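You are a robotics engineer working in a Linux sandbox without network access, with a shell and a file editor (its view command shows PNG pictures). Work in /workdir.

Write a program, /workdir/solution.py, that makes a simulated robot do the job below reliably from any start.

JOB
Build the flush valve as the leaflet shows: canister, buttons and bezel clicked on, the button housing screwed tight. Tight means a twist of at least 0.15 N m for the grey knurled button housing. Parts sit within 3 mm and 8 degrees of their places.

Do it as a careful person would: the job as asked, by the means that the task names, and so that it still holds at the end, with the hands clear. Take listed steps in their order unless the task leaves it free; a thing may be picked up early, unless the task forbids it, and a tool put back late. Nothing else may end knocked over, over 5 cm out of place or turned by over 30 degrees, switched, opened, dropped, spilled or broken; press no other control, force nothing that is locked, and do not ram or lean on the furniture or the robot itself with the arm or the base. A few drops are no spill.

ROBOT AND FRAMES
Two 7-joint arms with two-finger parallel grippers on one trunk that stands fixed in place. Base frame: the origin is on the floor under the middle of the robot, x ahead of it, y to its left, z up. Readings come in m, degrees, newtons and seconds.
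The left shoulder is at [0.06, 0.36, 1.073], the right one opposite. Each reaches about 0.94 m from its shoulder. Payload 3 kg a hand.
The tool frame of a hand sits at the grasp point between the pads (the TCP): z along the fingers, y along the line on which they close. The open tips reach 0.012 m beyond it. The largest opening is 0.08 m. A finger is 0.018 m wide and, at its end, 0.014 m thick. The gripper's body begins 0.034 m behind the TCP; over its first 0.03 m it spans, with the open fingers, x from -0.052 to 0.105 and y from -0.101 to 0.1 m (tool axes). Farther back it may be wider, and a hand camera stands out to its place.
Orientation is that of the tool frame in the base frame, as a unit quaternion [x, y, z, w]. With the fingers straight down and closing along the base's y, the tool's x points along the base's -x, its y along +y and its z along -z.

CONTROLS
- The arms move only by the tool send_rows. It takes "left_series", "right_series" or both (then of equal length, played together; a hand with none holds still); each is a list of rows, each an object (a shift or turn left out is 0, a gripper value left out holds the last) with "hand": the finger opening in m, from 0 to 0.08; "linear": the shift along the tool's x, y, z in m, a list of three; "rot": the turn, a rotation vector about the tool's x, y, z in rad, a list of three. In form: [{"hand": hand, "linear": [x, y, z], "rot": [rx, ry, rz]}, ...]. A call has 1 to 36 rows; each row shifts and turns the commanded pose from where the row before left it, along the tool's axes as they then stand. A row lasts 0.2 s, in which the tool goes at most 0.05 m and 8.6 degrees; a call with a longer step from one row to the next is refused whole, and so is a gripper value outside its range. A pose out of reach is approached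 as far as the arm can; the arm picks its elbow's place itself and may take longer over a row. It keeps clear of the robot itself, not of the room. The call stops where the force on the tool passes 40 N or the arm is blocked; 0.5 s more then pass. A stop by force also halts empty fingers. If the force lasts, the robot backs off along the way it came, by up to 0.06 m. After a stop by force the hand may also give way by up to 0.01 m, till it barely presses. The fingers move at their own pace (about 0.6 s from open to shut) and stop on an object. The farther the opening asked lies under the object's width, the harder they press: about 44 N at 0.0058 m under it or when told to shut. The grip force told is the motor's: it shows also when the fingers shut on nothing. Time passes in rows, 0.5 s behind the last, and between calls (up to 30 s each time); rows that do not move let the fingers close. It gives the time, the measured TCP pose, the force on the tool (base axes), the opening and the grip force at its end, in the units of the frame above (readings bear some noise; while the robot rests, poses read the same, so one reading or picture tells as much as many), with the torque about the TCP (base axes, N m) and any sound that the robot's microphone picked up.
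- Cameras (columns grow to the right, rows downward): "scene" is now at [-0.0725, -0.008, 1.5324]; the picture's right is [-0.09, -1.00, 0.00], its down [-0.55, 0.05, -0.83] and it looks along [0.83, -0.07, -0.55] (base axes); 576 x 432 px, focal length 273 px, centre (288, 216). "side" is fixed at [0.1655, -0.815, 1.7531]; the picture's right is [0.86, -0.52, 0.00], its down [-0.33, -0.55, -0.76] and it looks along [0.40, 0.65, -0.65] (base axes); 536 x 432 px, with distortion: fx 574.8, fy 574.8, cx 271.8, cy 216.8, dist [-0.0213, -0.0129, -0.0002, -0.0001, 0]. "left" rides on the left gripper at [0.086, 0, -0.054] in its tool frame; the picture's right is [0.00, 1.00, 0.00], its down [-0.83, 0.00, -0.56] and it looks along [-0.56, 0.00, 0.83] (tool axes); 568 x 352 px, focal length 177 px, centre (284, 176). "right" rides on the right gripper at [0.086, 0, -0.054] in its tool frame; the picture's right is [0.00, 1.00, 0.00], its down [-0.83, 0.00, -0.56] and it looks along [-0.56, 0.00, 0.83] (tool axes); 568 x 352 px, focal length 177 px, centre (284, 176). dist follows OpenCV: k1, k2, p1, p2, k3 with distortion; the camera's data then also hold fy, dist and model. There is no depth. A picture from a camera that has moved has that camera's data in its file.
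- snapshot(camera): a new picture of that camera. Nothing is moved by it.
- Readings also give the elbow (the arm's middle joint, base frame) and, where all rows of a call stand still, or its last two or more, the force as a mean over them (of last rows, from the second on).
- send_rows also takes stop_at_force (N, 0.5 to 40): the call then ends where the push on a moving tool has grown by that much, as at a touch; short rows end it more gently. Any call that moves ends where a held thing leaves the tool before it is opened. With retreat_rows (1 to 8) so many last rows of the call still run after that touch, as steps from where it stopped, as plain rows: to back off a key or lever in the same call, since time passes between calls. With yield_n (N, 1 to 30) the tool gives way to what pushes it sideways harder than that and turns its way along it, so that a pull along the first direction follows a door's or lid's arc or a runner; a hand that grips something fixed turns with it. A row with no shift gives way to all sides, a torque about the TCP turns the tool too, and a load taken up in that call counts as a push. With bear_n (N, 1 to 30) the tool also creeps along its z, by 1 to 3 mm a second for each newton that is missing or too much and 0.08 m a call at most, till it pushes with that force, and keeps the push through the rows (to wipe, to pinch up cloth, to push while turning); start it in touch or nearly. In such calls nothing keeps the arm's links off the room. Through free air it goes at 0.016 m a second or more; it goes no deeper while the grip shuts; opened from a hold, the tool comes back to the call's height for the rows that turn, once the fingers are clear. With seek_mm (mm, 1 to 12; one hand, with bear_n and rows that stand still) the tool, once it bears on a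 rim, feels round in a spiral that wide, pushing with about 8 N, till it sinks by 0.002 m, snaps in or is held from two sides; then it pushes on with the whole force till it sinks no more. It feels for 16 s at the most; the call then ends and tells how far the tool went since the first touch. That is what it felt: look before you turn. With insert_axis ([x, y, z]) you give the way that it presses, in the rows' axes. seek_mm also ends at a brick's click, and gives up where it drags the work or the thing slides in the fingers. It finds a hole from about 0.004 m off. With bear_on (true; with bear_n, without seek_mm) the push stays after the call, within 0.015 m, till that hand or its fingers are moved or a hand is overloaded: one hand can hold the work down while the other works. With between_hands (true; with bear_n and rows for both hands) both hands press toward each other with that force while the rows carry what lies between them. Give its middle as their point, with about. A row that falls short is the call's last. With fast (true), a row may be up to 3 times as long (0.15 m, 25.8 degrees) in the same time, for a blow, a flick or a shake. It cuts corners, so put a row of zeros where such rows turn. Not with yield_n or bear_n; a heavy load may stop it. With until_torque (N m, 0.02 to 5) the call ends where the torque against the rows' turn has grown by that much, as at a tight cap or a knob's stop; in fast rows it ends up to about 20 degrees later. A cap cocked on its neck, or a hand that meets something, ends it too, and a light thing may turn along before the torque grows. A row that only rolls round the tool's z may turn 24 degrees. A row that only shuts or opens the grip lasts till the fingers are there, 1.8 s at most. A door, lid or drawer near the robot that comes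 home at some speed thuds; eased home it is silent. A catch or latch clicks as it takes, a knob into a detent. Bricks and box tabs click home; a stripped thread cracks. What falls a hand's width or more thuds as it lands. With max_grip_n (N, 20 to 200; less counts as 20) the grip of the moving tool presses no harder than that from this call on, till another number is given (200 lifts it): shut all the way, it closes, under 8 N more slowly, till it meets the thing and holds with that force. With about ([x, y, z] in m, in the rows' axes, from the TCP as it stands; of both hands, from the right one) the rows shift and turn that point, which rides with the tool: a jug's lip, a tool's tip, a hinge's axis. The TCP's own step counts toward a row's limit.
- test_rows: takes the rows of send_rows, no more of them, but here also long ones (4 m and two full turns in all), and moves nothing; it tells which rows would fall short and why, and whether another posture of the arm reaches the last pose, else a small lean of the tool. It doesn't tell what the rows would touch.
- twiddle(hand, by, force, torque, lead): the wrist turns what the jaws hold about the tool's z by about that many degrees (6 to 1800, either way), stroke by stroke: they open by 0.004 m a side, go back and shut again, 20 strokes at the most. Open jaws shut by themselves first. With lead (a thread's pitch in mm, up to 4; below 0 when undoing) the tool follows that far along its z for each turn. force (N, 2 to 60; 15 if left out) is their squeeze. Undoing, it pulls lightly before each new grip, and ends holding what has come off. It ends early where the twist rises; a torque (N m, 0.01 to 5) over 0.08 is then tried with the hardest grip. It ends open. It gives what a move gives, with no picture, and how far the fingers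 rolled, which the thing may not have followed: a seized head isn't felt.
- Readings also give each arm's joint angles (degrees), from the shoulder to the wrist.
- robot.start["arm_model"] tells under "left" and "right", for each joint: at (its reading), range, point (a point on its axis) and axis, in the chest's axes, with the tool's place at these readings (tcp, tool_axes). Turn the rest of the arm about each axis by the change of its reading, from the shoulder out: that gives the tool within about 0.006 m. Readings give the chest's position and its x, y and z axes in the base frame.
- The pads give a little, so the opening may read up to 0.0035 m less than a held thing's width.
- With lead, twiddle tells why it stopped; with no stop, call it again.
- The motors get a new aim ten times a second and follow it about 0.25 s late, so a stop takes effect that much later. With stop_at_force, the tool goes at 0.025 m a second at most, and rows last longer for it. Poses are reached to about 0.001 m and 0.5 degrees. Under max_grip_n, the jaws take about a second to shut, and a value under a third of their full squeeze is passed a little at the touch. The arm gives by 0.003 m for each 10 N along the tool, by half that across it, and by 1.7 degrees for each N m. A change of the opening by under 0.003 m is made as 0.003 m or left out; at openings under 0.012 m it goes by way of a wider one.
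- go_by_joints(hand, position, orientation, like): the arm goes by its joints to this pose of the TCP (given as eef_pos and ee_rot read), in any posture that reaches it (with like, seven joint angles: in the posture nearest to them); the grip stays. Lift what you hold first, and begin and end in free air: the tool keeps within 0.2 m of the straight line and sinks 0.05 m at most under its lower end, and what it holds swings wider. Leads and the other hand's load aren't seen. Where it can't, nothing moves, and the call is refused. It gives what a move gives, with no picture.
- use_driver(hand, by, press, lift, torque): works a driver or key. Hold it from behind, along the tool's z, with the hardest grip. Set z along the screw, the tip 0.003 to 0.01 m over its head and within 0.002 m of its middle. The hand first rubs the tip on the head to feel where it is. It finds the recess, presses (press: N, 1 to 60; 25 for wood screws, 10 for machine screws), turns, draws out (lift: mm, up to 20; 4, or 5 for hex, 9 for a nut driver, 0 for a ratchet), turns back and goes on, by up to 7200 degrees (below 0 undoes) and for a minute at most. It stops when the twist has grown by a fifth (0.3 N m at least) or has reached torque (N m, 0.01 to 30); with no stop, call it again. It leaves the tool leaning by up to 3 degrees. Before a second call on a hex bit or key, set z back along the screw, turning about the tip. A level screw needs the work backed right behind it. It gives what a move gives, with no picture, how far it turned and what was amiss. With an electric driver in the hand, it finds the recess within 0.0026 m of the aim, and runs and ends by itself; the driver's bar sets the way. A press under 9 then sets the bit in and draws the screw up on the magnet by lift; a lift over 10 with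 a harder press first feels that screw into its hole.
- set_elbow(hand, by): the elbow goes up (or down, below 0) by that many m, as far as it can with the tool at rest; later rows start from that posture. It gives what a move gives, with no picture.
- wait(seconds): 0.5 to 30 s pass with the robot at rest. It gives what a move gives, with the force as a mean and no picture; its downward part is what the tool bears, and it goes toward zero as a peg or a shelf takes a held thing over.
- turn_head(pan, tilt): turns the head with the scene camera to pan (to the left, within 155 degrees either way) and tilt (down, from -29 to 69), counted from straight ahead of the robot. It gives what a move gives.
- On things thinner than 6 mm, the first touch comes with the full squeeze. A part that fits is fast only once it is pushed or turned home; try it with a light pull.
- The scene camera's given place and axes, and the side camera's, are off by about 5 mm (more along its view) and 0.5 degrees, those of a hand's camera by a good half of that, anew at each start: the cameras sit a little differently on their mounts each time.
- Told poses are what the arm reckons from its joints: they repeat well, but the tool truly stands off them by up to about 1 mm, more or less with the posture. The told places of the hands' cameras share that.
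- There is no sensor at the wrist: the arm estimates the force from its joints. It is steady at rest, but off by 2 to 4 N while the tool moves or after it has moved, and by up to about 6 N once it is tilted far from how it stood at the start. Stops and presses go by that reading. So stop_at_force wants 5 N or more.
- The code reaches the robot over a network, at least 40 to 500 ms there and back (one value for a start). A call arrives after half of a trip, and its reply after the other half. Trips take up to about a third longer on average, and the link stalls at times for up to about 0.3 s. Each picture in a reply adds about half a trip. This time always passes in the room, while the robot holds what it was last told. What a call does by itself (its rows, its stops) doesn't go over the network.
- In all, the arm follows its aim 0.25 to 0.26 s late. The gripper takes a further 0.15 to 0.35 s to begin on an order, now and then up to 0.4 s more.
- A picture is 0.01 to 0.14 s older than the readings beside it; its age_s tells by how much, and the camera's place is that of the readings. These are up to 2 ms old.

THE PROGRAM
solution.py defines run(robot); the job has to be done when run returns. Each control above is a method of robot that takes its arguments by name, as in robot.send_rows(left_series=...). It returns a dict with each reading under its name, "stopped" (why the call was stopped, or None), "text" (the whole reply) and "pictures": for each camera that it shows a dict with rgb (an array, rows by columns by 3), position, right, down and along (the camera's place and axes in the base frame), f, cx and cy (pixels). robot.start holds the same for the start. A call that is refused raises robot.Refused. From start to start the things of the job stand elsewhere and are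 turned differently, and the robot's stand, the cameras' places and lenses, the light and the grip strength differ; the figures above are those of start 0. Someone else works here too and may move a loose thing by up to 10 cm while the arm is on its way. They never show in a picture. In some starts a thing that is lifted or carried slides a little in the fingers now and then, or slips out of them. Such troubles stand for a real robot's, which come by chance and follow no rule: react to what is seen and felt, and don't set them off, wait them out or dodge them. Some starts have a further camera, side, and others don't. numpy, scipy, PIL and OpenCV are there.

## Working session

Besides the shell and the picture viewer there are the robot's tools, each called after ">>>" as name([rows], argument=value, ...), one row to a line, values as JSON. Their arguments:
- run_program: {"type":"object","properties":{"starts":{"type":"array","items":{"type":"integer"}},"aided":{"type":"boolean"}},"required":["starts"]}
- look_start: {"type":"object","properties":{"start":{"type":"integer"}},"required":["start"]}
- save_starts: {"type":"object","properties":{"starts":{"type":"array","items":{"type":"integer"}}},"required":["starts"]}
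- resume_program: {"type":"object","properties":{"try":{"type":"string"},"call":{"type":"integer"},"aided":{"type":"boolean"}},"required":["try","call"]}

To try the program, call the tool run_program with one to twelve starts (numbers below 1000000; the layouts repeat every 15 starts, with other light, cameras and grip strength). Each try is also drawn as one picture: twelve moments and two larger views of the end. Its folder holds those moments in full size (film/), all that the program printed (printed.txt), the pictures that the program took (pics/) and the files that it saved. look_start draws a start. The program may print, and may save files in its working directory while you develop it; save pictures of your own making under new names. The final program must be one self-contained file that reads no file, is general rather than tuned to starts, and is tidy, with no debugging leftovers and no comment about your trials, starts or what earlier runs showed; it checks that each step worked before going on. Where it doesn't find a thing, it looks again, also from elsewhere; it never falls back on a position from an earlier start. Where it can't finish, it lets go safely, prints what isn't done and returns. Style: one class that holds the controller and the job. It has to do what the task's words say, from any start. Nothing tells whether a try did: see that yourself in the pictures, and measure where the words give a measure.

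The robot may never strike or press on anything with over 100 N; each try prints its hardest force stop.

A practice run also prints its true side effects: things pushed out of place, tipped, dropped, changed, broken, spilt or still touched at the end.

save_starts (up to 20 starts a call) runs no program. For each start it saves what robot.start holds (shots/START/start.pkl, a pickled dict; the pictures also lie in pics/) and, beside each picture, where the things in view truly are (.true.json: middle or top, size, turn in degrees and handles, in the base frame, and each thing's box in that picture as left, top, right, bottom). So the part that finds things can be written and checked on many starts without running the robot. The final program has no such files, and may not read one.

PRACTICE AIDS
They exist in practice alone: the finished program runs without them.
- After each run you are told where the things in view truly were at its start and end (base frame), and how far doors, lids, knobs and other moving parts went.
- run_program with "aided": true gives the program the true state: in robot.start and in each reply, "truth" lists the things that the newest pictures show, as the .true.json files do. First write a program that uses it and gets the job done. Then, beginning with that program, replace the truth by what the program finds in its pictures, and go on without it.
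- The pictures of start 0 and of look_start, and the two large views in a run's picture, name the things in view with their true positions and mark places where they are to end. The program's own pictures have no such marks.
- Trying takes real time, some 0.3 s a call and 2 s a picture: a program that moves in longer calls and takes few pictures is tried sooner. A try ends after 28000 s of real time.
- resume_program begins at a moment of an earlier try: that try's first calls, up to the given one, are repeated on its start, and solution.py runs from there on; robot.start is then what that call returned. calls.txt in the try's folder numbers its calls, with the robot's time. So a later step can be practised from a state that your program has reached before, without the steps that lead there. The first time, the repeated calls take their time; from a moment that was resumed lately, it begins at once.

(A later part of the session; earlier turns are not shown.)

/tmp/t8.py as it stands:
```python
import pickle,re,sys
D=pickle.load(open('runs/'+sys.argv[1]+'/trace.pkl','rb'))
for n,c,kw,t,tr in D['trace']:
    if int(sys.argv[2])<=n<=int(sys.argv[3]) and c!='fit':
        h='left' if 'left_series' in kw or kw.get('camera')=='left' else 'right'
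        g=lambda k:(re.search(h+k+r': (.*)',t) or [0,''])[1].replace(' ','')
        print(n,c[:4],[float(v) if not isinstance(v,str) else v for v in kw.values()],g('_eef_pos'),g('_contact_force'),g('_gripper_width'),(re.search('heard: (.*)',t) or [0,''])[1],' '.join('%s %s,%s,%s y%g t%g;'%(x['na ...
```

```bash
cd /workdir && python sm.py '033_start158' | cut -c1-700 | tail -3; grep -n -A32 "===== brace" runs/033_start158/log.txt | cut -c1-220 | head -60; grep leads runs/033_start158/log.txt | head -5| cut -c1-300
```

```text
178/354s canister left p10 10 0 3 d0 .69 g32.5 .68 .77 h.70 H.70 o v0.68 SNAP click28
204/404s pipe right p10 10 0 -62 d0 .84 g29.1 .60 .59 h.76 H.76 o v-0.31 .87
234/457s brace left p0 0 89 -60 d0 .96 .32 g44.3 .66 .72 h.50 H.50 o v0.49 <moved brace [ 0.  0. -6.] yaw 0> .33 .41 <the brace has not ended in its place> .65 .37 .29 .35 .30 .33 .24 .23 .32 .38 .35 .20 .24 .33 .20 .36 .29 .26 .31 .32 .31 .28 .36 .38 .39 .44 .43 .34 .31 .33 .35 .37 .37 .39 .58 .64 .64 .63 .26 .28 .23 .36 .35 .31 .26 .28 .23 .50 .31 .58 .31 .24 .19 .22 .35 .51 .33 .30 .23 .45 .36 .29 .53 .38 .20 .29 .26 .32 .43 .35 .34 .23 .39 .38 .29 .33 .23 .40 .25 .44 .23 .28 .36 .22 .46 .31 .23 .29 .31 .26 .26 .24 .43 .24 .34 .23 .24 .29 .33 .51 .33 .24 .22 .28 .34 .23 .21 .42 .32 .25 .41 .53 .26 .47 .32 .23 .27 .29 .22 .32 .30 .20 .34 .30 .40 .38 .22 .28 .33 .24 .45 .25 .36 .26 .33 .40 
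134:[234 457s] ===== brace left pitch 0 0 rolls 89 -60 drop 0 
135-[241 468s]     fit ['brace']  3 d [-0.35  0.18 -0.31] r [-0.   -0.   -0.03] share 0.96
136-[241 468s]     fit ['brace']  3 d [ 0.33  0.39 -0.35] r [-0.    0.    2.33] share 0.32
137-[244 472s]    settle [-0.02 -0.35 -0.05]
138-[245 474s]    settle [-0.32 -0.35 -0.15]
139-[246 477s]    settle [ 0.38  0.45 -0.15]
140-[247 479s]    settle [ 0.08  0.45 -0.15]
141-[248 480s] grip 44.3 33.2 [-0.4, 0.2, -0.6]
142-[255 494s]     fit ['seat', 'washer', 'tube', 'float', 'ring', 'canister', 'pipe']  3 d [ 0.67 -0.24 -0.55] r [-0.   -0.   -0.39] share 0.66
143-[255 494s]     fit ['canister']  3 d [0.07 0.07 0.01] r [-0. -0.  0.] share 0.72
144-[255 494s]     fit ['brace'] H 2 d [ 0.13 -0.04 -0.46] r [ 0.41 -0.14 -0.2 ] share 0.50
145-[255 494s] held 0.50 [ 0.06  0.09 -0.85] swing 0.0
146-[256 499s]    settle [0.15 0.17 0.69]
147-[257 502s] entry False [ 0.05 -0.87 20.49] 0.18 [0.8, 0.5, 0.4] 44.3
148-[258 504s] down  [0.55 0.17 0.49] 0.25 [-1.3, 0.6, 6.2] 44.3
149-[259 506s] note moved brace [ 0.  0. -6.] yaw 0
150-[261 508s]     fit ['brace']  1 d [-0.04  0.33 -0.64] r [ 0.18 -0.1   0.13] share 0.33
151-[261 508s] truth brace [722. -29. 855.] yaw 89.0 tilt 0.0;
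152-[267 514s]     fit ['brace']  3 d [ 0.16  0.49 -0.3 ] r [ 0.85 -0.58  0.22] share 0.41
153-[267 514s] truth brace [722. -29. 855.] yaw 89.0 tilt 0.0;
154-[267 514s] note the brace has not ended in its place
155-[267 514s] == checkpoint trouble
156-[276 535s]     fit ['large button']  4 d [ 0.29  0.49 -0.  ] r [-0. -0.  0.] share 0.65
157-[276 535s]     fit ['brace']  3 d [-0.58  0.1  -0.02] r [ 0.    0.   -0.42] share 0.37
158-[276 535s]     fit ['brace']  3 d [-0.55 -0.62 -0.01] r [-0.   -0.   -0.77] share 0.29
159-[276 535s]     fit ['brace']  3 d [ 0.26  0.47 -0.01] r [ 0.    0.   -0.61] share 0.35
160-[276 535s]     fit ['brace']  4 d [0.16 0.16 0.05] r [0.   0.   0.02] share 0.30
161-[276 535s]     fit ['brace']  4 d [-0.29 -0.56 -0.28] r [0.   0.   0.74] share 0.33
162-[276 535s]     fit ['brace']  4 d [-0.26 -0.19 -0.34] r [-0.    0.    0.99] share 0.24
163-[276 535s]     fit ['brace']  4 d [ 0.57 -0.11 -0.82] r [-1.01 -1.2   0.54] share 0.23
164-[276 535s]     fit ['brace']  4 d [ 0.27 -0.49 -1.56] r [ 0.9  -1.29  1.49] share 0.32
165-[276 535s]     fit ['brace']  3 d [-0.12 -0.01 -0.  ] r [ 0.    0.   -0.91] share 0.38
166-[276 535s]     fit ['brace']  3 d [-1.45 -0.93 -0.02] r [-0.   -0.   -1.16] share 0.35
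[276 535s]    leads 199 0.35 [722.7 -27.7 861.5] yaw -90.7 tilt 6.9; 0.21 [ 848.3 -134.3  740. ] yaw 97.4 tilt 0.0; 0.19 [ 844.3 -150.6  741.4] yaw 109.8 tilt 0.0;
[297 609s]    leads 199 0.23 [723.3 -27.  863.7] yaw -90.2 tilt 2.8; 0.18 [ 858.9 -237.   740. ] yaw 91.8 tilt 0.0; 0.18 [722.  -26.3 868.5] yaw -94.7 tilt 0.0;
[305 649s]    leads 199 0.32 [724.1 -29.3 863.6] yaw -88.6 tilt 0.0; 0.21 [722.7 -28.9 867.4] yaw -90.1 tilt 0.0; 0.20 [ 843.  -151.4  740. ] yaw 111.9 tilt 0.0;
[327 722s]    leads 199 0.30 [722.4 -29.6 867.4] yaw -91.3 tilt 0.0; 0.17 [724.  -27.  870.5] yaw -86.7 tilt 10.3; 0.16 [723.4 -26.6 873.4] yaw -71.5 tilt 0.0;
[335 756s]    leads 199 0.29 [721.5 -29.3 864. ] yaw -93.5 tilt 0.0; 0.20 [721.  -28.3 869. ] yaw -90.1 tilt 0.0; 0.19 [ 844.3 -151.9  740. ] yaw 110.3 tilt 0.0;
```

```bash
cd /workdir && grep -A40 "===== small" runs/033_start164/log.txt | cut -c1-230 | sed "s/'seat', 'washer'.*'housing'/.../" | head -70; python /tmp/t8.py 033_start164 410 430 small | cut -c1-200;  python /tmp/t8.py 033_start164 438 460 small | cut -c1-200
```

```text
[403 761s] ===== small button right pitch 5 5 rolls 0 -35 drop 0 
[409 771s]     fit ['small button']  3 d [0.4  0.07 0.59] r [ 0. -0. -0.] share 0.77
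[412 776s]    settle [ 0.14  0.17 -0.24]
[413 778s] grip 15.5 30.3 [-1.0, 0.3, 1.7]
[420 789s]     fit [..., 'green rod', 'blue rod']  3 d [-0.15  0.17 -0.21] r [-0.    0.    0.05] share 0.66
[420 789s]     fit ['small button'] H 2 d [ 0.06 -0.12 -0.21] r [-0.01  0.03 -0.  ] share 0.57
[420 789s] held 0.62 [ 2.29 -0.06 -1.12] swing 7.5
[420 789s] note replanned True
[426 798s]     fit [..., 'green rod', 'blue rod']  3 d [-0.07 -0.05 -0.11] r [-0.    0.    0.11] share 0.66
[426 798s]     fit ['small button'] H 2 d [ 0.05  0.01 -0.08] r [-0.02  0.1   0.  ] share 0.72
[426 798s] held 0.72 [ 0.05  0.01 -0.08] swing 0.1
[427 803s]    settle [ 0.36  0.29 -0.24]
[428 805s]    settle [-0.28 -0.2   0.15]
[429 807s]   >> stopped in row 7 (right hand): the force on the tool changed by as muc 
[429 807s] entry True [ 0.3   0.04 10.15] 0.31 [-2.0, 1.2, 0.3] 15.5
[430 808s]    settle [ 0.06 -0.41 -0.5 ]
[431 810s]    settle [0.06 0.03 0.11]
[432 812s] entry False [1.57 0.83 9.95] 0.21 [-3.3, -1.1, 11.2] 15.5
[433 814s]   >> stopped in row 5 (right hand): the force on the tool changed by as muc {'heard': 'pop'}
[433 814s] down  [1.62 0.96 5.65] 0.18 [-0.3, 1.0, 0.6] 15.5
[434 815s]   >>  {'heard': 'snap'}
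[434 815s]    settle [-0.21  0.04  1.  ]
[435 817s]   >> stopped in row 7 (right hand): the force on the tool changed by as muc 
[435 817s] entry True [0.19 1.1  3.05] 0.16 [-0.5, 3.5, 3.0] 15.5
[437 821s] ===== poke small button
[444 831s]     fit [..., 'green rod', 'blue rod', 'small button']  3 d [ 0.4   0.06 -0.84] r [0.  0.  0.4] share 0.66
[445 835s]    settle [-0.12  0.19  0.1 ]
[447 842s]   >> stopped in row 14 (left hand): the force on the tool changed by as muc 
[447 842s] click 28 [-1.5, 0.2, 6.8]
[448 843s] ===== poke small button
[454 848s]     fit [..., 'green rod', 'blue rod', 'small button']  3 d [-0.04  0.07 -0.12] r [-0.    0.    0.09] share 0.64
[455 852s]    settle [ 0.06 -0.07  0.04]
[457 858s]   >> stopped in row 14 (left hand): the force on the tool changed by as muc 
[457 858s] click 31 [-0.9, 0.0, 6.1]
[458 860s] ===== poke small button
[464 865s]     fit [..., 'green rod', 'blue rod', 'small button']  3 d [0.13 0.14 0.03] r [-0.    0.    0.06] share 0.69
[465 869s]    settle [0.26 0.11 0.44]
[467 875s] click 34 [-3.1, -1.8, 30.9]
[468 877s] note the left arm stopped: it fell short
[468 877s] == checkpoint trouble
[468 877s] ===== poke small button
410 send [1.0] [0.715,-0.262,0.7786] [-3.1,0.0,1.6] 0.0292  smabut 714,-264,740 y-58 t0;
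411 send [4.0, 12.0] [0.7149,-0.2623,0.7594] [-1.3,0.2,1.6] 0.0292  smabut 714,-264,740 y-58 t0;
412 send [3.0] [0.7149,-0.2622,0.7554] [-1.3,0.3,1.7] 0.0292  smabut 714,-264,740 y-58 t0;
413 send [3.0] [0.7148,-0.2622,0.7554] [-1.0,0.3,1.7] 0.0155  smabut 714,-263,740 y-58 t0;
414 send [4.0] [0.7151,-0.2626,0.7957] [-1.4,0.7,0.8] 0.0155  smabut 715,-264,781 y-58 t0;
415 send [25.0] [0.7509,-0.0541,0.963] [-1.6,0.2,0.3] 0.0155  smabut 751,-56,948 y-5 t0;
416 snap ['right']     smabut 751,-56,948 y-5 t0;
417 send [7.0] [0.673,-0.0111,0.9633] [-2.4,-0.6,0.4] 0.0155  smabut 673,-13,948 y-5 t0;
418 snap ['right']     smabut 673,-13,948 y-5 t0;
419 send [5.0] [0.7121,-0.0317,0.9528] [-3.2,1.5,1.6] 0.0155  smabut 712,-34,938 y-5 t0;
420 snap ['right']     smabut 712,-34,938 y-5 t0;
421 send [5.0] [0.7518,-0.0526,0.9624] [-3.0,0.8,1.2] 0.0155  smabut 752,-54,946 y-6 t7;
422 snap ['right']     smabut 752,-54,946 y-6 t7;
423 send [7.0] [0.6726,-0.0096,0.9621] [-1.4,1.8,-0.2] 0.0155  smabut 673,-11,945 y-5 t8;
424 snap ['right']     smabut 673,-11,945 y-5 t8;
425 send [5.0] [0.7116,-0.0315,0.9522] [-2.2,1.2,1.3] 0.0155  smabut 712,-33,935 y-6 t8;
426 snap ['right']     smabut 712,-33,935 y-6 t8;
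427 send [4.0] [0.7117,-0.0306,0.9421] [-2.2,-0.8,-0.1] 0.0155  smabut 712,-32,925 y-6 t7;
428 send [7.0] [0.7111,-0.0312,0.9425] [-3.6,0.3,0.6] 0.0155  smabut 712,-32,926 y-6 t8;
429 send [7.0, 11.0] [0.7116,-0.031,0.941] [-2.0,1.2,0.3] 0.0155  smabut 712,-32,924 y-6 t8;
430 send [3.0] [0.7119,-0.031,0.943] [-1.8,2.0,1.1] 0.0155  smabut 712,-32,926 y-6 t8;
438 send [11.0] [0.5409,-0.4196,0.9948] [-0.9,0.8,0.7] 0.0284  smabut 724,-24,907 y-61 t96;
439 send [16.0] [0.6685,-0.0246,0.9856] [-0.8,0.3,0.9] 0.0  smabut 724,-24,907 y-61 t96;
440 snap ['left']     smabut 724,-24,907 y-61 t96;
441 send [4.0] [0.7405,-0.0365,0.9861] [-0.3,0.6,0.7] 0.0  smabut 724,-24,907 y-61 t96;
442 snap ['left']     smabut 724,-24,907 y-61 t96;
443 send [3.0] [0.7109,-0.0321,0.9765] [0.7,-1.5,1.0] 0.0  smabut 724,-24,907 y-61 t96;
444 snap ['left']     smabut 724,-24,907 y-61 t96;
445 send [6.0] [0.712,-0.0321,0.9567] [-0.1,-0.7,1.9] 0.0  smabut 724,-24,907 y-61 t96;
446 send [9.0, 6.0] [0.7123,-0.0321,0.9427] [-0.3,-0.1,3.5] 0.0  smabut 724,-24,907 y-61 t96;
447 send [14.0, 28.0] [0.7125,-0.0351,0.9394] [-1.5,0.2,6.8] 0.0  smabut 725,-25,908 y-54 t89;
448 send [5.0] [0.7123,-0.0314,0.9746] [-1.2,0.9,0.9] 0.0  smabut 725,-23,907 y-61 t96;
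449 send [3.0] [0.7413,-0.0359,0.987] [-0.5,0.2,0.6] 0.0  smabut 725,-23,907 y-61 t96;
450 snap ['left']     smabut 725,-23,907 y-61 t96;
451 send [4.0] [0.6676,-0.0271,0.9864] [-0.3,-0.2,2.0] 0.0  smabut 725,-23,907 y-61 t96;
452 snap ['left']     smabut 725,-23,907 y-61 t96;
453 send [4.0] [0.7122,-0.0321,0.9768] [-0.8,0.5,0.3] 0.0  smabut 725,-23,907 y-61 t96;
454 snap ['left']     smabut 725,-23,907 y-61 t96;
455 send [6.0] [0.7123,-0.0325,0.957] [-1.2,-0.4,1.3] 0.0  smabut 725,-23,907 y-61 t96;
456 send [9.0, 6.0] [0.7119,-0.0323,0.9424] [0.7,0.2,2.6] 0.0  smabut 725,-23,907 y-61 t96;
457 send [14.0, 31.0] [0.7114,-0.0345,0.939] [-0.9,0.0,6.1] 0.0  smabut 726,-26,908 y-48 t87;
458 send [5.0] [0.7129,-0.0318,0.9748] [1.1,0.4,0.8] 0.0  smabut 727,-25,907 y-66 t96;
459 send [3.0] [0.7415,-0.0365,0.9865] [-1.1,0.2,1.5] 0.0  smabut 727,-25,907 y-66 t96;
460 snap ['left']     smabut 727,-25,907 y-66 t96;
```

```bash
cd /workdir && ls && wc -l src/*.py && cat mk.sh && cat src/c_job.py
```

```text
__pycache__
base.py
e1.py
e2.py
e3.py
e4.py
final.py
final_v1.py
kin.py
lay.py
leaflets.pkl
m1.py
m2.py
meas.py
mk.sh
mont.py
o1.py
o10.py
o2.py
o3.py
o4.py
o5.py
o6.py
o7.py
o8.py
o9.py
off.py
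pics
rep.py
runs
shots
sm.py
solution.py
src
src_v1
src_v2
src_v3
src_v4
src_v5
start0
val5.pkl
  411 src/a_head.py
  301 src/b_robot.py
  237 src/b_search.py
  579 src/c_job.py
   88 src/dev.py
    8 src/x1.py
   11 src/x2.py
   12 src/x3.py
   23 src/x4.py
    9 src/x5.py
   19 src/x6.py
   27 src/x7.py
    4 src/z_run.py
 1729 total
#!/bin/bash
# mk.sh xfile [state.pkl ...]
cd /workdir/src; cat [a-c]_*.py dev.py > ../solution.py; x=$1; shift
if [ -n "$1" ]; then echo "BLOB=[" >> ../solution.py; for f in "$@"; do echo "'$(base64 -w0 /workdir/$f)'," >> ../solution.py; done; echo "]" >> ../solution.py; fi
cat $x.py >> ../solution.py; python -m py_compile ../solution.py

    # ------------------------------------------------------------------ planning

    def goal(self, name):
        """Where a part is to go, judging by the part that takes it."""
        step = STEPS[name]
        mate = self.world[step.mate]
        yaw = yaw_of(mate)
        if step.mate == 'canister':
            along = self.world['pipe'][:3, 3] + self.world['pipe'][:3, 2] * 0.11 - mate[:3, 3]
            yaw = np.degrees(np.arctan2(along[1], along[0])) + THREAD_TURN * (name == 'housing')
        return pose(mate[:3, 3], yawed(yaw)) @ pose(np.array(step.place) * MM)

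    def due(self, name):
        """Whether a part is the next one to go on."""
        return list(STEPS).index(name) == len(self.built)

    def near_goal(self, name, T):
        """Whether the next part stands in its place or on the way down to it."""
        return self.due(name) and np.linalg.norm((T - self.goal(name))[:2, 3]) < 0.003 and not toppled(T)

    def on_valve(self, name):
        """The target of putting a part in its place: its poses, the way in, and how far it may be let fall."""
        step = STEPS[name]
        slack = 0 if step.click or name == 'housing' else max(step.entry - 8, 0) * MM
        poses = [self.goal(name) @ pose(np.zeros(3), yawed(by)) for by in range(0, 360, step.symmetry or 10)]
        return SimpleNamespace(poses=poses, entry=step.entry * MM, slack=slack, final=True)

    def on_table(self, name):
        """The targets of setting a part down on a free spot: standing, or else lying with its foot to the back."""
        room = {tuple(p): self.clearance(p[None], [name])
                for p in grid(np.arange(0.6, 0.77, 0.02), np.arange(-0.3, 0.31, 0.02), [TABLE])}
        spots = []
        for p in np.array(sorted(room, key=lambda p: 0.05 * (p[0] + abs(p[1])) - min(room[p], 0.08))):
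            if room[tuple(p)] > radius_of(name) + 0.012 and all(np.linalg.norm(p - q) > 0.07 for q in spots):
                spots.append(p)
        standing = [pose(p, yawed(by)) for p in spots[:4] for by in range(0, 360, 15)]
        lying = [lying_pose(name, p, by) for p in spots[:6] for by in range(150, 211, 15)]
        lying = [T for T in lying if self.clearance(apply(T, hull_points(name)), [name]) > 0.012]
        slack = 0.02 if height_of(name) < 2.5 * radius_of(name) else 0.003
        return [SimpleNamespace(poses=poses, entry=0.0, slack=slack, final=False) for poses in (standing, lying)]

    def rate(self, hand, T, points, skip, rise, slack=0.0):
        """How good a tool pose is (below 0: no good), and how far within slack it must be raised to be free."""
        roll, lean = wrist_roll(hand, T), 180 - tilt_of(T)
        if lean > 80 or abs(roll + 45) > 150 or (arm := posture(hand, T)).spare < 0.01:
            return -1.0, 0.0
        reach = min(arm.spare, spare_reach(hand, shifted(T, UP * rise))) - 0.01
        if reach < 0 or (arm.bend > 20 and (arm.twist > 95 or abs(roll + wrap(arm.roll - roll) + 45) > 150)):
            return -1.0, 0.0
        ahead, aside, _ = np.abs(yawed(arm.twist)[:, 0]) * np.sin(np.radians(arm.bend))
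        skew = np.degrees(np.arctan2(aside, ahead + 0.15))
        points = np.vstack([apply(T, points), arm.wrist + grid([-0.05, 0.05], [-0.05, 0.05], [-0.07])])
        raised = max(TABLE + 0.001 - points[:, 2].min(), 0)
        while raised <= slack and (gap := self.clearance(points + UP * raised, [skip]) - 0.002) < 0:
            raised += max(-gap, 0.001)
        if raised > slack:
            return -1.0, 0.0
        return (3 + min(gap / 0.02, 1) + min(reach / 0.03, 1) - abs(roll) / 900 * (1 + min(lean, 20) / 5)
                - (lean + skew) / 100 - (skew / 60) ** 2 - raised / 0.05), raised

    def standing_grips(self, hand, name):
        """Widths and tool poses to take a part that stands, in groups that hold a round part alike."""
        step, T = STEPS[name], self.world[name]
        first, stride = (0, 180) if name == 'brace' else (bearing(hand, T[:3, 3]) - yaw_of(T), 10)
        for pitch in range(-50, 76, 5):
            tips = 0.012 * np.cos(np.radians(pitch)) + 0.009 * abs(np.sin(np.radians(pitch)))
            height = max(step.grip * MM, step.floor * MM + tips + 0.0025, TABLE - T[2, 3] + tips + 0.0015)
            yield step.width * MM, [T @ pose(UP * height, hand_axes(first + by, pitch)) for by in range(0, 360, stride)]

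    def lying_grips(self, hand, name):
        """The same for a part that lies: across it or, if it is short, end to end or askew.

        A part too thin for the middle of the pads is taken by their lower corner."""
        T, length = self.world[name], height_of(name)
        holds = [(2 * max(r for _, _, r, foot, top in CYLINDERS[name] if foot <= height <= top), height, 0)
                 for height in np.linspace(0.006, length - 0.004, 9 if length > 0.05 else 5)]
        if length < 0.05:
            girth = 2 * radius_of(name)
            holds += [(length, length / 2, 90)]
            holds += [(width + 0.3 * other, length / 2, across + skew) for skew in (-22, 22)
                      for width, other, across in ((girth, length, 0), (length, girth, 90))]
        for (width, height, across), pitch, flip in product(holds, range(-50, 31, 5), (0, 180)):
            group, shut, fingers = [], gripper_points(width + 0.005), gripper_points(width + PLAY)[:108]
            for side in (0, -10, 10, -20, 20) if width > 0.02 and not across else (0,):
                R = turn(T[:3, 2] * np.radians(side)) @ hand_axes(heading_along(T) + across + flip, pitch)
                corner = R @ [0.009 * np.sign(pitch), 0, 0.012]
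                for part in (0, 0.2, 0.4, 0.6, 0.7, 0.8):
                    P = pose(apply(T, UP * height) - part * corner, R)
                    tips = apply(P, fingers)
                    if (spare_reach(hand, P) > 0 and tips[:, 2].min() > TABLE + 0.0012
                            and not touches(name, apply(invert(T) @ P, shut), 0.002)
                            and self.clearance(tips, [name]) > 0.002):
                        group.append(P)
                        break
            yield width, group

    def best_place(self, hand, held, target):
        """The best way to bring a part that is held like this to the target, or None."""
        points, plans = gripper_points(held.width + PLAY), []
        for goal in (goal for goal in target.poses if toppled(goal) or abs(held.pose[1, 2]) < 0.15):
            place = goal @ invert(held.pose)
            score, drop = self.rate(hand, place, points, held.name, target.entry + 0.02, target.slack)
            if score > 0:
                plans.append(SimpleNamespace(score=score - abs(held.pose[1, 2] * held.pose[1, :2]).sum() * 3, hand=hand,
                                             width=held.width, goal=goal, place=place, drop=drop, final=target.final))
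        return max(plans, key=lambda plan: plan.score, default=None)

    def plan(self, name, targets):
        """The best hand and tool poses to take a part where it is and to bring it to the first target possible."""
        T, picks = self.world[name], []
        for hand in HANDS:
            for width, group in (self.lying_grips if toppled(T) else self.standing_grips)(hand, name):
                points = gripper_points(width + PLAY)
                rated = [(self.rate(hand, P, points, name, 0.05)[0], P) for P in group]
                rated = sorted(((score + self.dice.uniform(0, 0.2 * self.attempt), hand, width, P)
                                for score, P in rated if score > 0), key=lambda pick: -pick[0])
                picks += rated if STEPS[name].symmetry and not toppled(T) else rated[:1]
        for target in targets:
            best = None
            for score, hand, width, P in sorted(picks, key=lambda pick: -pick[0]):
                if best and score + 5 < best.score:
                    break
                plan = self.best_place(hand, SimpleNamespace(name=name, pose=invert(P) @ T, width=width), target)
                if plan and (not best or score + plan.score > best.score):
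                    best, plan.pick, plan.score = plan, P, score + plan.score
            if best:
                return best
        raise self.missing(name, f'no arm can take the {name} where it is')

    # ------------------------------------------------------------------ measuring

    def look(self, hand, hover, opening=None):
        """Pictures from both sides of the hover pose, where there is room, and then from that pose."""
        views = []
        first = np.sign(hover[:3, 1] @ (self.aimed(hand) - hover)[:3, 3]) or 1
        for side in (first, -first):
            for shift, rise in ((0.045, 0.01), (0.03, 0.01), (0.045, 0.04), (0.03, 0.04)):
                T = shifted(hover, hover[:3, 1] * side * shift + UP * rise)
                if spare_reach(hand, T) > 0.006 and self.clearance(apply(T, self.bulk(hand, opening))) > 0.008:
                    self.travel(hand, T, opening, rest=2)
                    views.append(self.snap(hand))
                    break
        self.travel(hand, hover, opening, rest=2)
        return views + [self.snap(hand)]

    def measure(self, guesses, views, spread, least):
        """Measures things that stand as one, from the best guess; their known height trues up the camera.

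        Tells whether at least that share of their edges was found."""
        guess, found, share = max(((guess, *self.fit(guess, views, spread)) for guess in guesses), key=lambda g: g[2])
        if share >= least:
            name, hand = next(iter(found)), views[0].hand
            sink = UP * (middle_of(name, guess[name]) - middle_of(name, found[name]))[2]
            sink *= abs(sink[2]) < 0.0025
            self.world.update({name: shifted(T, sink) for name, T in found.items()})
            self.mount[hand] = shifted(self.mount[hand], sink @ views[0].tool[:3, :3])
        return share >= least

    def measure_loose(self, name, views):
        before = self.world[name]
        peaks = [] if askew(before) else self.search(name, views, before[:3, 3], 0.06, before[2, 3] - TABLE)[:2]
        others = [T for score, T in peaks
                  if score > 0.2 and apart(name, T, self.world) and np.linalg.norm((T - before)[:3, 3]) > 0.002]
        lean = 1.5 if askew(before) or name in ('pipe', 'green rod', 'blue rod') else 0
        if not self.measure([{name: T} for T in [before] + others], views, (3, 3, 1, lean, lean, 10),
                            max(0.48 - 0.04 * self.attempt, 0.36)):
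            raise self.missing(name, f'the {name} is not where it was')

    def measure_valve(self, mate, views):
        """Measures the valve as a whole, and then the part of it that matters now."""
        valve = {name: self.world[name] for name in self.built}
        if not self.measure([valve], views, (3, 3, 1, 0, 0, 4), 0.42):
            lead = self.locate_valve(views, valve['seat'][:3, 3], 0.13)
            if not self.measure([lead.poses], views, (3, 3, 1, 0, 0, 4), max(0.42 - 0.04 * self.attempt, 0.3)):
                raise self.missing('seat', 'the valve is not where it was')
        names = self.built[self.built.index(mate):] if mate == 'housing' else [mate]
        if names != self.built:
            self.world.update(self.refit(names, views, 12 * (mate == 'housing')))

    def refit(self, names, views, doubt):
        """The poses of some parts of the valve, which may have turned about its axis by that many degrees."""
        parts, axis = {name: self.world[name] for name in names}, self.world['seat'][:3, 3]
        windows = (8, 8, 6, 6, 4, 3, 2, 1.5) if doubt else (3, 2, 1.5, 1.5)
        fits = {by: self.fit(spun(parts, axis, by), views, (1, 1, 0.5, 0, 0, 3), windows)
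                for by in range(-doubt, doubt + 1, 4)}
        return fits[max(fits, key=lambda by: fits[by][1] - 0.002 * abs(by))][0]

    def measure_held(self, hand, views, doubtful):
        """Measures how the part sits in the fingers, where it may have slid down or, more seldom, swung round."""
        held, down, fits = self.held[hand], -views[-1].tool[2, :3], []
        for slide, swing in product(np.arange(-3, 9.1, 1.5), range(-12, 13, 4)):
            guess = pose(down * slide * MM, turn([0, np.radians(swing), 0])) @ held.pose
            found, share = self.fit({held.name: guess}, views[-2:], (0.6, 1, 0.8, 0.5, 1.5 if swing else 0.7, 0.7),
                                    (4, 3, 2, 1.5), in_hand=True)
            odds = 0.01 * abs(slide) + 0.003 * abs(swing) + (0.04 if doubtful else 0.09) * bool(swing)
            fits.append((share - odds, found[held.name]))
        score, found = max(fits, key=lambda outcome: outcome[0])
        self.log('held', '%.2f' % score, (found - held.pose)[:3, 3] * 1000, 'swing %.1f' % tilt_of(invert(held.pose) @ found))
        if score < 0.3:
            raise Trouble(f'the {held.name} does not sit in the fingers as it should')
        held.pose = found

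    # ------------------------------------------------------------------ handling

    def settle(self, hand, goal, point):
        """Comes down on the goal, and again until a point that rides with the tool is well over its mark."""
        for attempt in range(4):
            self.go(hand, *[shifted(goal, UP * 0.005)][:attempt], goal, step=0.005, rest=2)
            miss = apply(self.tool(hand), point) - apply(goal, point)
            self.log('   settle', miss * 1000)
            if np.linalg.norm(miss[:2]) < (0.3 + 0.1 * attempt) * MM:
                break

    def grasp(self, hand, name, pick, width):
        """Looks at a part from close by and shuts the fingers on it."""
        before = self.world[name]
        grip = invert(before) @ pick
        hover = shifted(pick, UP * (apply(before, hull_points(name))[:, 2].max() + 0.028 - pick[2, 3]))
        self.park(HANDS[hand == 'left'])
        views = self.look(hand, hover, width + PLAY)
        if name in self.built:
            self.measure_valve(name, views)
        else:
            self.measure_loose(name, views)
        if not STEPS[name].symmetry and not toppled(before):
            self.world[name] = self.world[name] @ pose(np.zeros(3), yawed(yaw_of(before) - yaw_of(self.world[name])))
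< truncated lines 289-358 >
...             stopped = self.move(hand, self.carrying_pose(plan, line, max(level - 0.007, end)),
                                    step=step.push / 6000, stop_at_force=step.push)
                self.log('entry', bool(stopped), *self.state_of(hand, goal))
                if not stopped and level - 0.007 > end:
                    self.move(hand, self.carrying_pose(plan, line, end), step=0.003, stop_at_force=step.push)
                    self.log('down', '', *self.state_of(hand, goal))
                level = self.level(hand, goal)
                if step.click and level < 0.003 and self.snaps == snaps:
                    self.press(hand, step.click + 3 * k)
                if self.snaps > snaps if step.click else level < plan.drop + 0.003:
                    return
            self.go(hand, self.carrying_pose(plan, goal, over), step=0.01)
        raise Trouble(f'the {name} does not go on')

    def press(self, hand, force):
        """Presses the held part down, slanting inward by as much as the arm bends outward."""
        inward = yawed(bearing(hand, self.aimed(hand)[:3, 3])) @ [-0.1, 0, -1]
        self.move(hand, shifted(self.aimed(hand), inward * 0.025), step=0.002, stop_at_force=min(force, 34))
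        self.log('click', force, self.reading[hand + '_contact_force'])

    def twist(self, hand, degrees, press, **options):
        """Turns the held housing clockwise while pressing on it, giving way to what pushes the tool sideways."""
        T, count = self.tool(hand), int(abs(degrees) / 8) + 1
        bend = yawed(bearing(hand, T[:3, 3]))[:, 0] * (press - self.push(hand)) * 0.055 * MM
        give = np.array(self.reading[hand + '_contact_force']) * [0.08, 0.08, 0] * MM
        rows = [{'rot': [0, 0, float(np.radians(degrees / count))]} for _ in range(count)] + [{}] * 3
        rows[0]['linear'] = ((give - bend) @ T[:3, :3]).tolist()
        self.call('send_rows', **{hand + '_series': rows}, bear_n=press, **options)
        self.aim[hand] = shifted(self.read_pose(hand), -UP * self.push(hand) * 0.55 * MM)
        self.turned += heading_of(hand, T) - heading_of(hand, self.tool(hand))
        self.log('twist %.0f' % degrees, (self.tool(hand) - T)[:3, 3] * 1000, 'roll %.0f turned %.0f' % (wrist_roll(hand, self.tool(hand)), self.turned),
                 self.reading[hand + '_contact_force'], self.reading[hand + '_moment'])
        return self.reading[hand + '_moment'][2]

    def let_go(self, hand):
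        """Takes the push off a part of the valve and releases it."""
        for _ in range(3):
            if self.push(hand) > 4:
                T = self.tool(hand)
                self.aim[hand] = shifted(self.read_pose(hand), -UP * self.push(hand) * 0.55 * MM)
                self.move(hand, T, rest=2)
        self.release(hand)

    def take_top(self, name):
        """Takes the valve's top part from above, the wrist wound up for a clockwise turn. Returns the hand."""
        step = STEPS[name]
        p = apply(self.world[name], UP * (step.floor + 14.5) * MM)
        hand = nearest_hand(p)
        heading = bearing(hand, p) + {'left': 100, 'right': 190}[hand]
        self.grasp(hand, name, pose(p, hand_axes(heading)), step.width * MM)
        return hand

    # ------------------------------------------------------------------ the job

    def take_stock(self, base):
        """Surveys the table, from another height each time, and tells whether the work can begin on the base.

        A part that three surveys do not show is looked for more closely when its turn comes."""
        self.survey(0.02 * (self.attempt % 3))
        unseen = [name for name in STEPS if name not in self.world]
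        if base in unseen or (unseen and self.attempt < 2):
            return False
        self.lost = {name: (HALF['left'] + HALF['right']) / 2 for name in unseen}
        self.built = [base]
        return True

    def draw_seat_near(self):
        """Shifts the seat a little if one of the arms would have to stretch over it."""
        def stretch(T, which=max):
            return which(np.linalg.norm((T[:3, 3] - SHOULDER[hand])[:2]) for hand in HANDS)

        def room(T):
            others = np.array([W[:2, 3] for name, W in self.world.items() if name not in self.built])
            return min(np.linalg.norm(others - apply(T, [x, 0, 0])[:2], axis=1).min() for x in (0, 0.058))

        seat = self.world['seat']
        if self.home is not None and stretch(seat, min) < 0.78:
            return
        limit = max(0.04, stretch(seat, min) - 0.765)
        places = [shifted(seat, by * limit) for by in grid(np.arange(-8, 1), np.arange(-8, 9), [0]) / 8
                  if np.linalg.norm(by) <= 1]
        places = [T for T in places if room(T) >= min(room(seat), 0.078) and self.clearance(
            apply(T, hull_points('seat')) * [1, 1, 0] + UP * TABLE, self.built) > 0.015]
        best = min(places + [seat], key=lambda T: max(stretch(T), 0.755) + 0.1 * np.linalg.norm(T - seat))
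        if stretch(seat) > 0.775 and stretch(seat) - stretch(best) > 0.01:
            plan = self.plan('seat', [SimpleNamespace(poses=[best], entry=0.0, slack=0.0, final=False)])
            self.log('===== seat', plan.hand, (best - seat)[:3, 3] * 1000)
            self.grasp(plan.hand, 'seat', plan.pick, plan.width)
            self.go(plan.hand, shifted(self.aimed(plan.hand), UP * 0.005), step=0.003)
            self.set_down(plan)
            self.world.update({name: self.goal(name) for name in self.built[1:]})
        self.home = best

    def in_place(self, name):
        return not toppled(self.world[name]) and np.linalg.norm((self.world[name] - self.goal(name))[:3, 3]) < 0.003

    def check(self, hand, name, drop):
        """Makes sure by eye that a part has come down to its place from where it was let go."""
        goal = self.goal(name)
        for rise in (0, 0.02):
            views = self.look(hand, shifted(self.aimed(hand), UP * rise)) if rise else [self.snap(hand)]
            found, share = max((self.fit({name: shifted(goal, UP * z)}, views, (1, 1, 1.5, 2, 2, 3))
                                for z in np.arange(0, drop + 0.001, 0.007)), key=lambda outcome: outcome[1])
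            self.world.update(found)
            self.tr(name)
            alike = self.likeness(name, [found[name]], views, goal[:3, 3])[0]
            if share > 0.42 and alike > 0.25 and self.in_place(name):
                return
        raise self.missing(name, f'the {name} has not ended in its place')

    def put_on(self, name):
        """Brings a part to its place or, where that cannot be, to a better spot. Tells whether it is in place."""
        step = STEPS[name]
        loose = not step.click and name != 'housing'
        if len(self.built) < 3:
            self.draw_seat_near()
        if not (loose and self.in_place(name)):
            direct = not (step.symmetry and toppled(self.world[name]))
            plan = self.plan(name, [self.on_valve(name)] * direct + self.on_table(name))
            hand = plan.hand
            self.log('=====', name, hand, 'pitch %.0f %.0f rolls %.0f %.0f drop %.0f' % (180 - tilt_of(plan.pick), 180 - tilt_of(plan.place), wrist_roll(hand, plan.pick), wrist_roll(hand, plan.place), plan.drop * 1000), '' if plan.final else 'to table')
            self.grasp(hand, name, plan.pick, plan.width)
            self.go(hand, shifted(self.aimed(hand), UP * 0.04), step=0.015)
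            self.mishap(hand, name)
            if not plan.final:
                self.set_down(plan)
                return False
            self.insert(name, plan)
            if not loose:
                self.built.append(name)
                return True
            self.release(hand)
            self.check(hand, name, plan.drop)
        self.world[name] = self.goal(name)
        self.built.append(name)
        return True

    def holding(self):
        return next((hand for hand in HANDS if self.held[hand]), None)

    def tighten(self, name):
        """Runs the housing down its thread and twists it until the pipe stops the brace, which is dragged along."""
        hand, yaw, twists = self.holding(), yaw_of(self.world['seat']), []
        while len(twists) < 3 or np.mean(twists[-2:]) < min(np.median(twists[:4]), 0.12) + TIGHT:
            if self.turned > THREAD_TURN + 400:
                raise Trouble('the housing does not get tight')
            room = 145 + SENSE[hand] * (wrist_roll(hand, self.tool(hand)) + 45) if hand else 0
            closing = self.turned > THREAD_TURN - 28
            if room < (70 if closing and not twists else 10) or tilt_of(self.tool(hand)) < 178 or len(twists) > 23:
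                if hand:
                    self.let_go(hand)
                hand = self.take_top(name)
                self.tr('housing', 'canister', 'seat')
                if twists and wrap(yaw - yaw_of(self.world['seat'])) > 12:
                    break
                twists = twists[:4]
            elif not closing:
                self.twist(hand, min(room, 100, THREAD_TURN - 23 - self.turned), 8, until_torque=0.45)
            else:
                twists.append(self.twist(hand, 2.5 if self.turned > THREAD_TURN - 3 else 4, 28))
        self.log('turned', self.turned)
        return hand

    def screw(self, name):
        """Screws the housing tight, eases the clamped stack back, and tells whether the brace is in line again.

        Under a light press and in small steps the stack turns on the seat, and the thread holds."""
        hand = self.tighten(name)
        self.yaws('tight')
        for degrees in [0] + [self.drag / 9] * 9:
            self.twist(hand, -degrees, (12, 14, 17, 9)[self.attempt % 4])
        self.let_go(hand)
        self.world[name] = pose(self.goal(name)[:3, 3] - UP * THREAD_LENGTH, yawed(yaw_of(self.world[name])))
        seat = self.world['seat']
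        views = self.look(hand, upright(hand, apply(seat, [0.05, 0, 0.2]), yaw_of(seat) + 180))
        self.measure_valve(name, views)
        for part in ('seat', 'brace'):
            self.world.update(self.refit([part], views, 12))
        self.world['pipe'] = self.goal('pipe')
        askance = wrap(yaw_of(self.world['brace']) - yaw_of(self.world['seat']), 180)
        self.yaws('back, seen B-S %.1f' % askance)
        self.drag = np.clip(self.drag - askance, BRACE_DRAG - 5, BRACE_DRAG + 5)
        return abs(askance) < 3.5 + 0.5 * self.attempt

    def poke(self, name):
        """Presses a part of the valve down with the fingertips; on the bezel they stand beside the buttons."""
        def over(rise):
            top = apply(self.world[name], UP * (height_of(name) + 0.012 + rise))
            return upright(hand, top, yaw_of(self.world.get('housing', np.eye(4))), 180)

        hand = nearest_hand(self.world[name][:3, 3])
        self.park(HANDS[hand == 'left'])
        self.measure_valve(STEPS[name].mate, self.look(hand, over(0.03), 0.032 * (name == 'bezel')))
        self.settle(hand, over(0.01), np.zeros(3))
        self.move(hand, over(-0.004), step=0.002, stop_at_force=6)
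        self.press(hand, 28 + 3 * self.attempt)
        self.go(hand, over(0.03), step=0.01)

    def press_home(self, name):
        """Lets go of the part put on last, and presses it again if a click has been heard to come undone."""
        def fast():
            return self.snaps - self.pops >= sum(STEPS[part].click > 0 for part in self.built)

        if hand := self.holding():
            self.let_go(hand)
            self.world[name] = self.goal(name)
        if not fast():
            self.log('===== poke', name)
            self.poke(name)
        return fast()

    def put_away(self, hand):
        """Sets the held part down on a free spot or, with no way to one, right where it is."""
        held = self.held[hand]
        plans = (self.best_place(hand, held, target) for target in self.on_table(held.name))
        with suppress(Trouble, StopIteration):
            self.set_down(next(filter(None, plans)))
        if self.held[hand]:
            self.let_down(hand, apply(self.aimed(hand), self.bulk(hand))[:, 2].min() - TABLE + 0.003)
            raise self.missing(held.name, f'there was no free spot for the {held.name}')

    def free_hands(self):
        """Lets go of whatever the hands hold, in its place or on the table, and draws them up."""
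        for hand, held in self.held.items():
            if held:
                (self.let_go if held.name in self.built else self.put_away)(hand)
            elif self.opening(hand) > 0.003 and self.reading[hand + '_grasp_force'] > 5:
                self.set_fingers(hand, self.opening(hand) + PLAY)
            if self.aimed(hand)[2, 3] < TABLE + 0.17:
                self.move(hand, shifted(self.aimed(hand), UP * (TABLE + 0.175 - self.aimed(hand)[2, 3])))

    def withdraw(self):
        """Lets go safely of whatever is still held, and takes both hands away from the work."""
        for _ in range(3):
            with suppress(Trouble):
                if self.holding() or self.lost:
                    self.free_hands()
                for hand in HANDS:
                    self.park(hand)
                return
        print('The hands could not be taken clear.')

    def persist(self, action, name):
        """Does one step until it has worked; after any trouble, frees the hands and finds what is missing."""
        troubled = False
        for self.attempt in range(8):
            try:
                if troubled:
                    self.free_hands()
                for part in [part for part in ('seat', name) if part in self.lost]:
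                    self.find_again(part, self.lost[part])
                    self.tr(part)
                    self.log('note found', part, ps(self.world[part]))
                    self.lost.pop(part, None)
                if action(name):
                    return
            except Trouble as trouble:
                troubled = True
                print(f'{name}: {trouble}')
                self.log('note', trouble)
                self.checkpoint('trouble')
        raise Trouble(f'giving up on the {name}')

    def build(self):
        """Does the leaflet's steps in their order, and ends with the hands empty and clear."""
        base, *to_do = STEPS
        try:
            self.persist(self.take_stock, base)
            while to_do:
                name = to_do[0]
                self.persist(self.put_on, name)
                if name == 'housing':
                    self.checkpoint('screw')
                    self.persist(self.screw, name)
                if name == 'housing' or STEPS[name].click:
                    self.persist(self.press_home, name)
                self.checkpoint(name)
                to_do.pop(0)
        except Trouble as trouble:
            print(trouble)
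        finally:
            print(f'Not done: {", ".join(to_do)}.' if to_do else 'The flush valve is built.')
            self.withdraw()
```

```bash
cd /workdir && sed -n 195,285p src/c_job.py
```

```text
                                    (4, 3, 2, 1.5), in_hand=True)
            odds = 0.01 * abs(slide) + 0.003 * abs(swing) + (0.04 if doubtful else 0.09) * bool(swing)
            fits.append((share - odds, found[held.name]))
        score, found = max(fits, key=lambda outcome: outcome[0])
        self.log('held', '%.2f' % score, (found - held.pose)[:3, 3] * 1000, 'swing %.1f' % tilt_of(invert(held.pose) @ found))
        if score < 0.3:
            raise Trouble(f'the {held.name} does not sit in the fingers as it should')
        held.pose = found

    # ------------------------------------------------------------------ handling

    def settle(self, hand, goal, point):
        """Comes down on the goal, and again until a point that rides with the tool is well over its mark."""
        for attempt in range(4):
            self.go(hand, *[shifted(goal, UP * 0.005)][:attempt], goal, step=0.005, rest=2)
            miss = apply(self.tool(hand), point) - apply(goal, point)
            self.log('   settle', miss * 1000)
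            if np.linalg.norm(miss[:2]) < (0.3 + 0.1 * attempt) * MM:
                break

    def grasp(self, hand, name, pick, width):
        """Looks at a part from close by and shuts the fingers on it."""
        before = self.world[name]
        grip = invert(before) @ pick
        hover = shifted(pick, UP * (apply(before, hull_points(name))[:, 2].max() + 0.028 - pick[2, 3]))
        self.park(HANDS[hand == 'left'])
        views = self.look(hand, hover, width + PLAY)
        if name in self.built:
            self.measure_valve(name, views)
        else:
            self.measure_loose(name, views)
        if not STEPS[name].symmetry and not toppled(before):
            self.world[name] = self.world[name] @ pose(np.zeros(3), yawed(yaw_of(before) - yaw_of(self.world[name])))
        if difference(self.world[name] @ grip, pick) > 0.025:
            raise Trouble(f'the {name} has been moved')
        pick = self.world[name] @ grip
        self.go(hand, shifted(pick, UP * (hover[2, 3] - pick[2, 3] - 0.008)), rest=0)
        if self.move(hand, shifted(pick, UP * 0.004), step=0.005, rest=0, stop_at_force=12):
            raise self.missing(name, f'the fingers met something on their way down to the {name}')
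        self.settle(hand, pick, np.zeros(3))
        self.set_fingers(hand, 0)
        self.log('grip', self.opening(hand) * 1000, self.reading[hand + '_grasp_force'], self.reading[hand + '_contact_force'])
        if not max(width - (0.014 if toppled(before) else 0.004), 0.006) < self.opening(hand) < width + 0.002:
            raise self.missing(name, f'the fingers did not shut on the {name}')
        inside = invert(self.tool(hand)) @ self.world.pop(name)
        inside[1, 3] = -inside[1, :3] @ grip[:3, 3]
        self.held[hand] = SimpleNamespace(name=name, pose=inside, width=self.opening(hand) + 0.001)

    def release(self, hand):
        """Opens the fingers and draws them up clear of everything under them."""
        held, self.held[hand] = self.held[hand], None
        self.world[held.name] = self.tool(hand) @ held.pose
        self.set_fingers(hand, held.width + PLAY)
        rise = 0.02
        while rise < 0.15 and self.clearance(apply(shifted(self.aimed(hand), UP * rise), self.bulk(hand, 0))) < 0.012:
            rise += 0.005
        self.go(hand, shifted(self.aimed(hand), UP * rise), step=0.015, rest=2)

    def let_down(self, hand, depth):
        """Lowers the held part by that much, or until it rests on something, and lets go of it."""
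        self.move(hand, shifted(self.aimed(hand), -UP * depth), step=0.002, stop_at_force=7)
        self.release(hand)

    def set_down(self, plan):
        """Puts the held part on its spot of the table."""
        hand, name = plan.hand, self.held[plan.hand].name
        self.travel(hand, shifted(plan.goal @ invert(self.held[hand].pose), UP * (plan.drop + 0.006)))
        self.let_down(hand, 0.006 if plan.drop else 0.009)
        self.world[name] = plan.goal

    def carrying_pose(self, plan, goal, rise):
        """The tool pose that has the held part upright, this far over the goal."""
        held = self.held[plan.hand]
        yaw, symmetry = yaw_of(plan.place @ held.pose), STEPS[held.name].symmetry
        if symmetry:
            yaw += wrap(yaw_of(goal) - yaw, symmetry)
        return pose(goal[:3, 3] + UP * rise, yawed(yaw)) @ invert(held.pose)

    def level(self, hand, goal):
        """How far the held part's foot is over the goal."""
        return (self.tool(hand) @ self.held[hand].pose)[2, 3] - goal[2, 3]

    def insert(self, name, plan):
        """Threads the held part on: until it clicks, or as far as its place or as the fingers can follow it."""
        hand, step, snaps = plan.hand, STEPS[name], self.snaps
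        over = step.entry * MM + 0.012
        for round_ in range(3):
            hover = self.carrying_pose(plan, self.goal(name), over)
            views = self.look(hand, hover)
            self.measure_valve(step.mate, views)
            self.measure_held(hand, views, round_ + self.attempt > 0)
```

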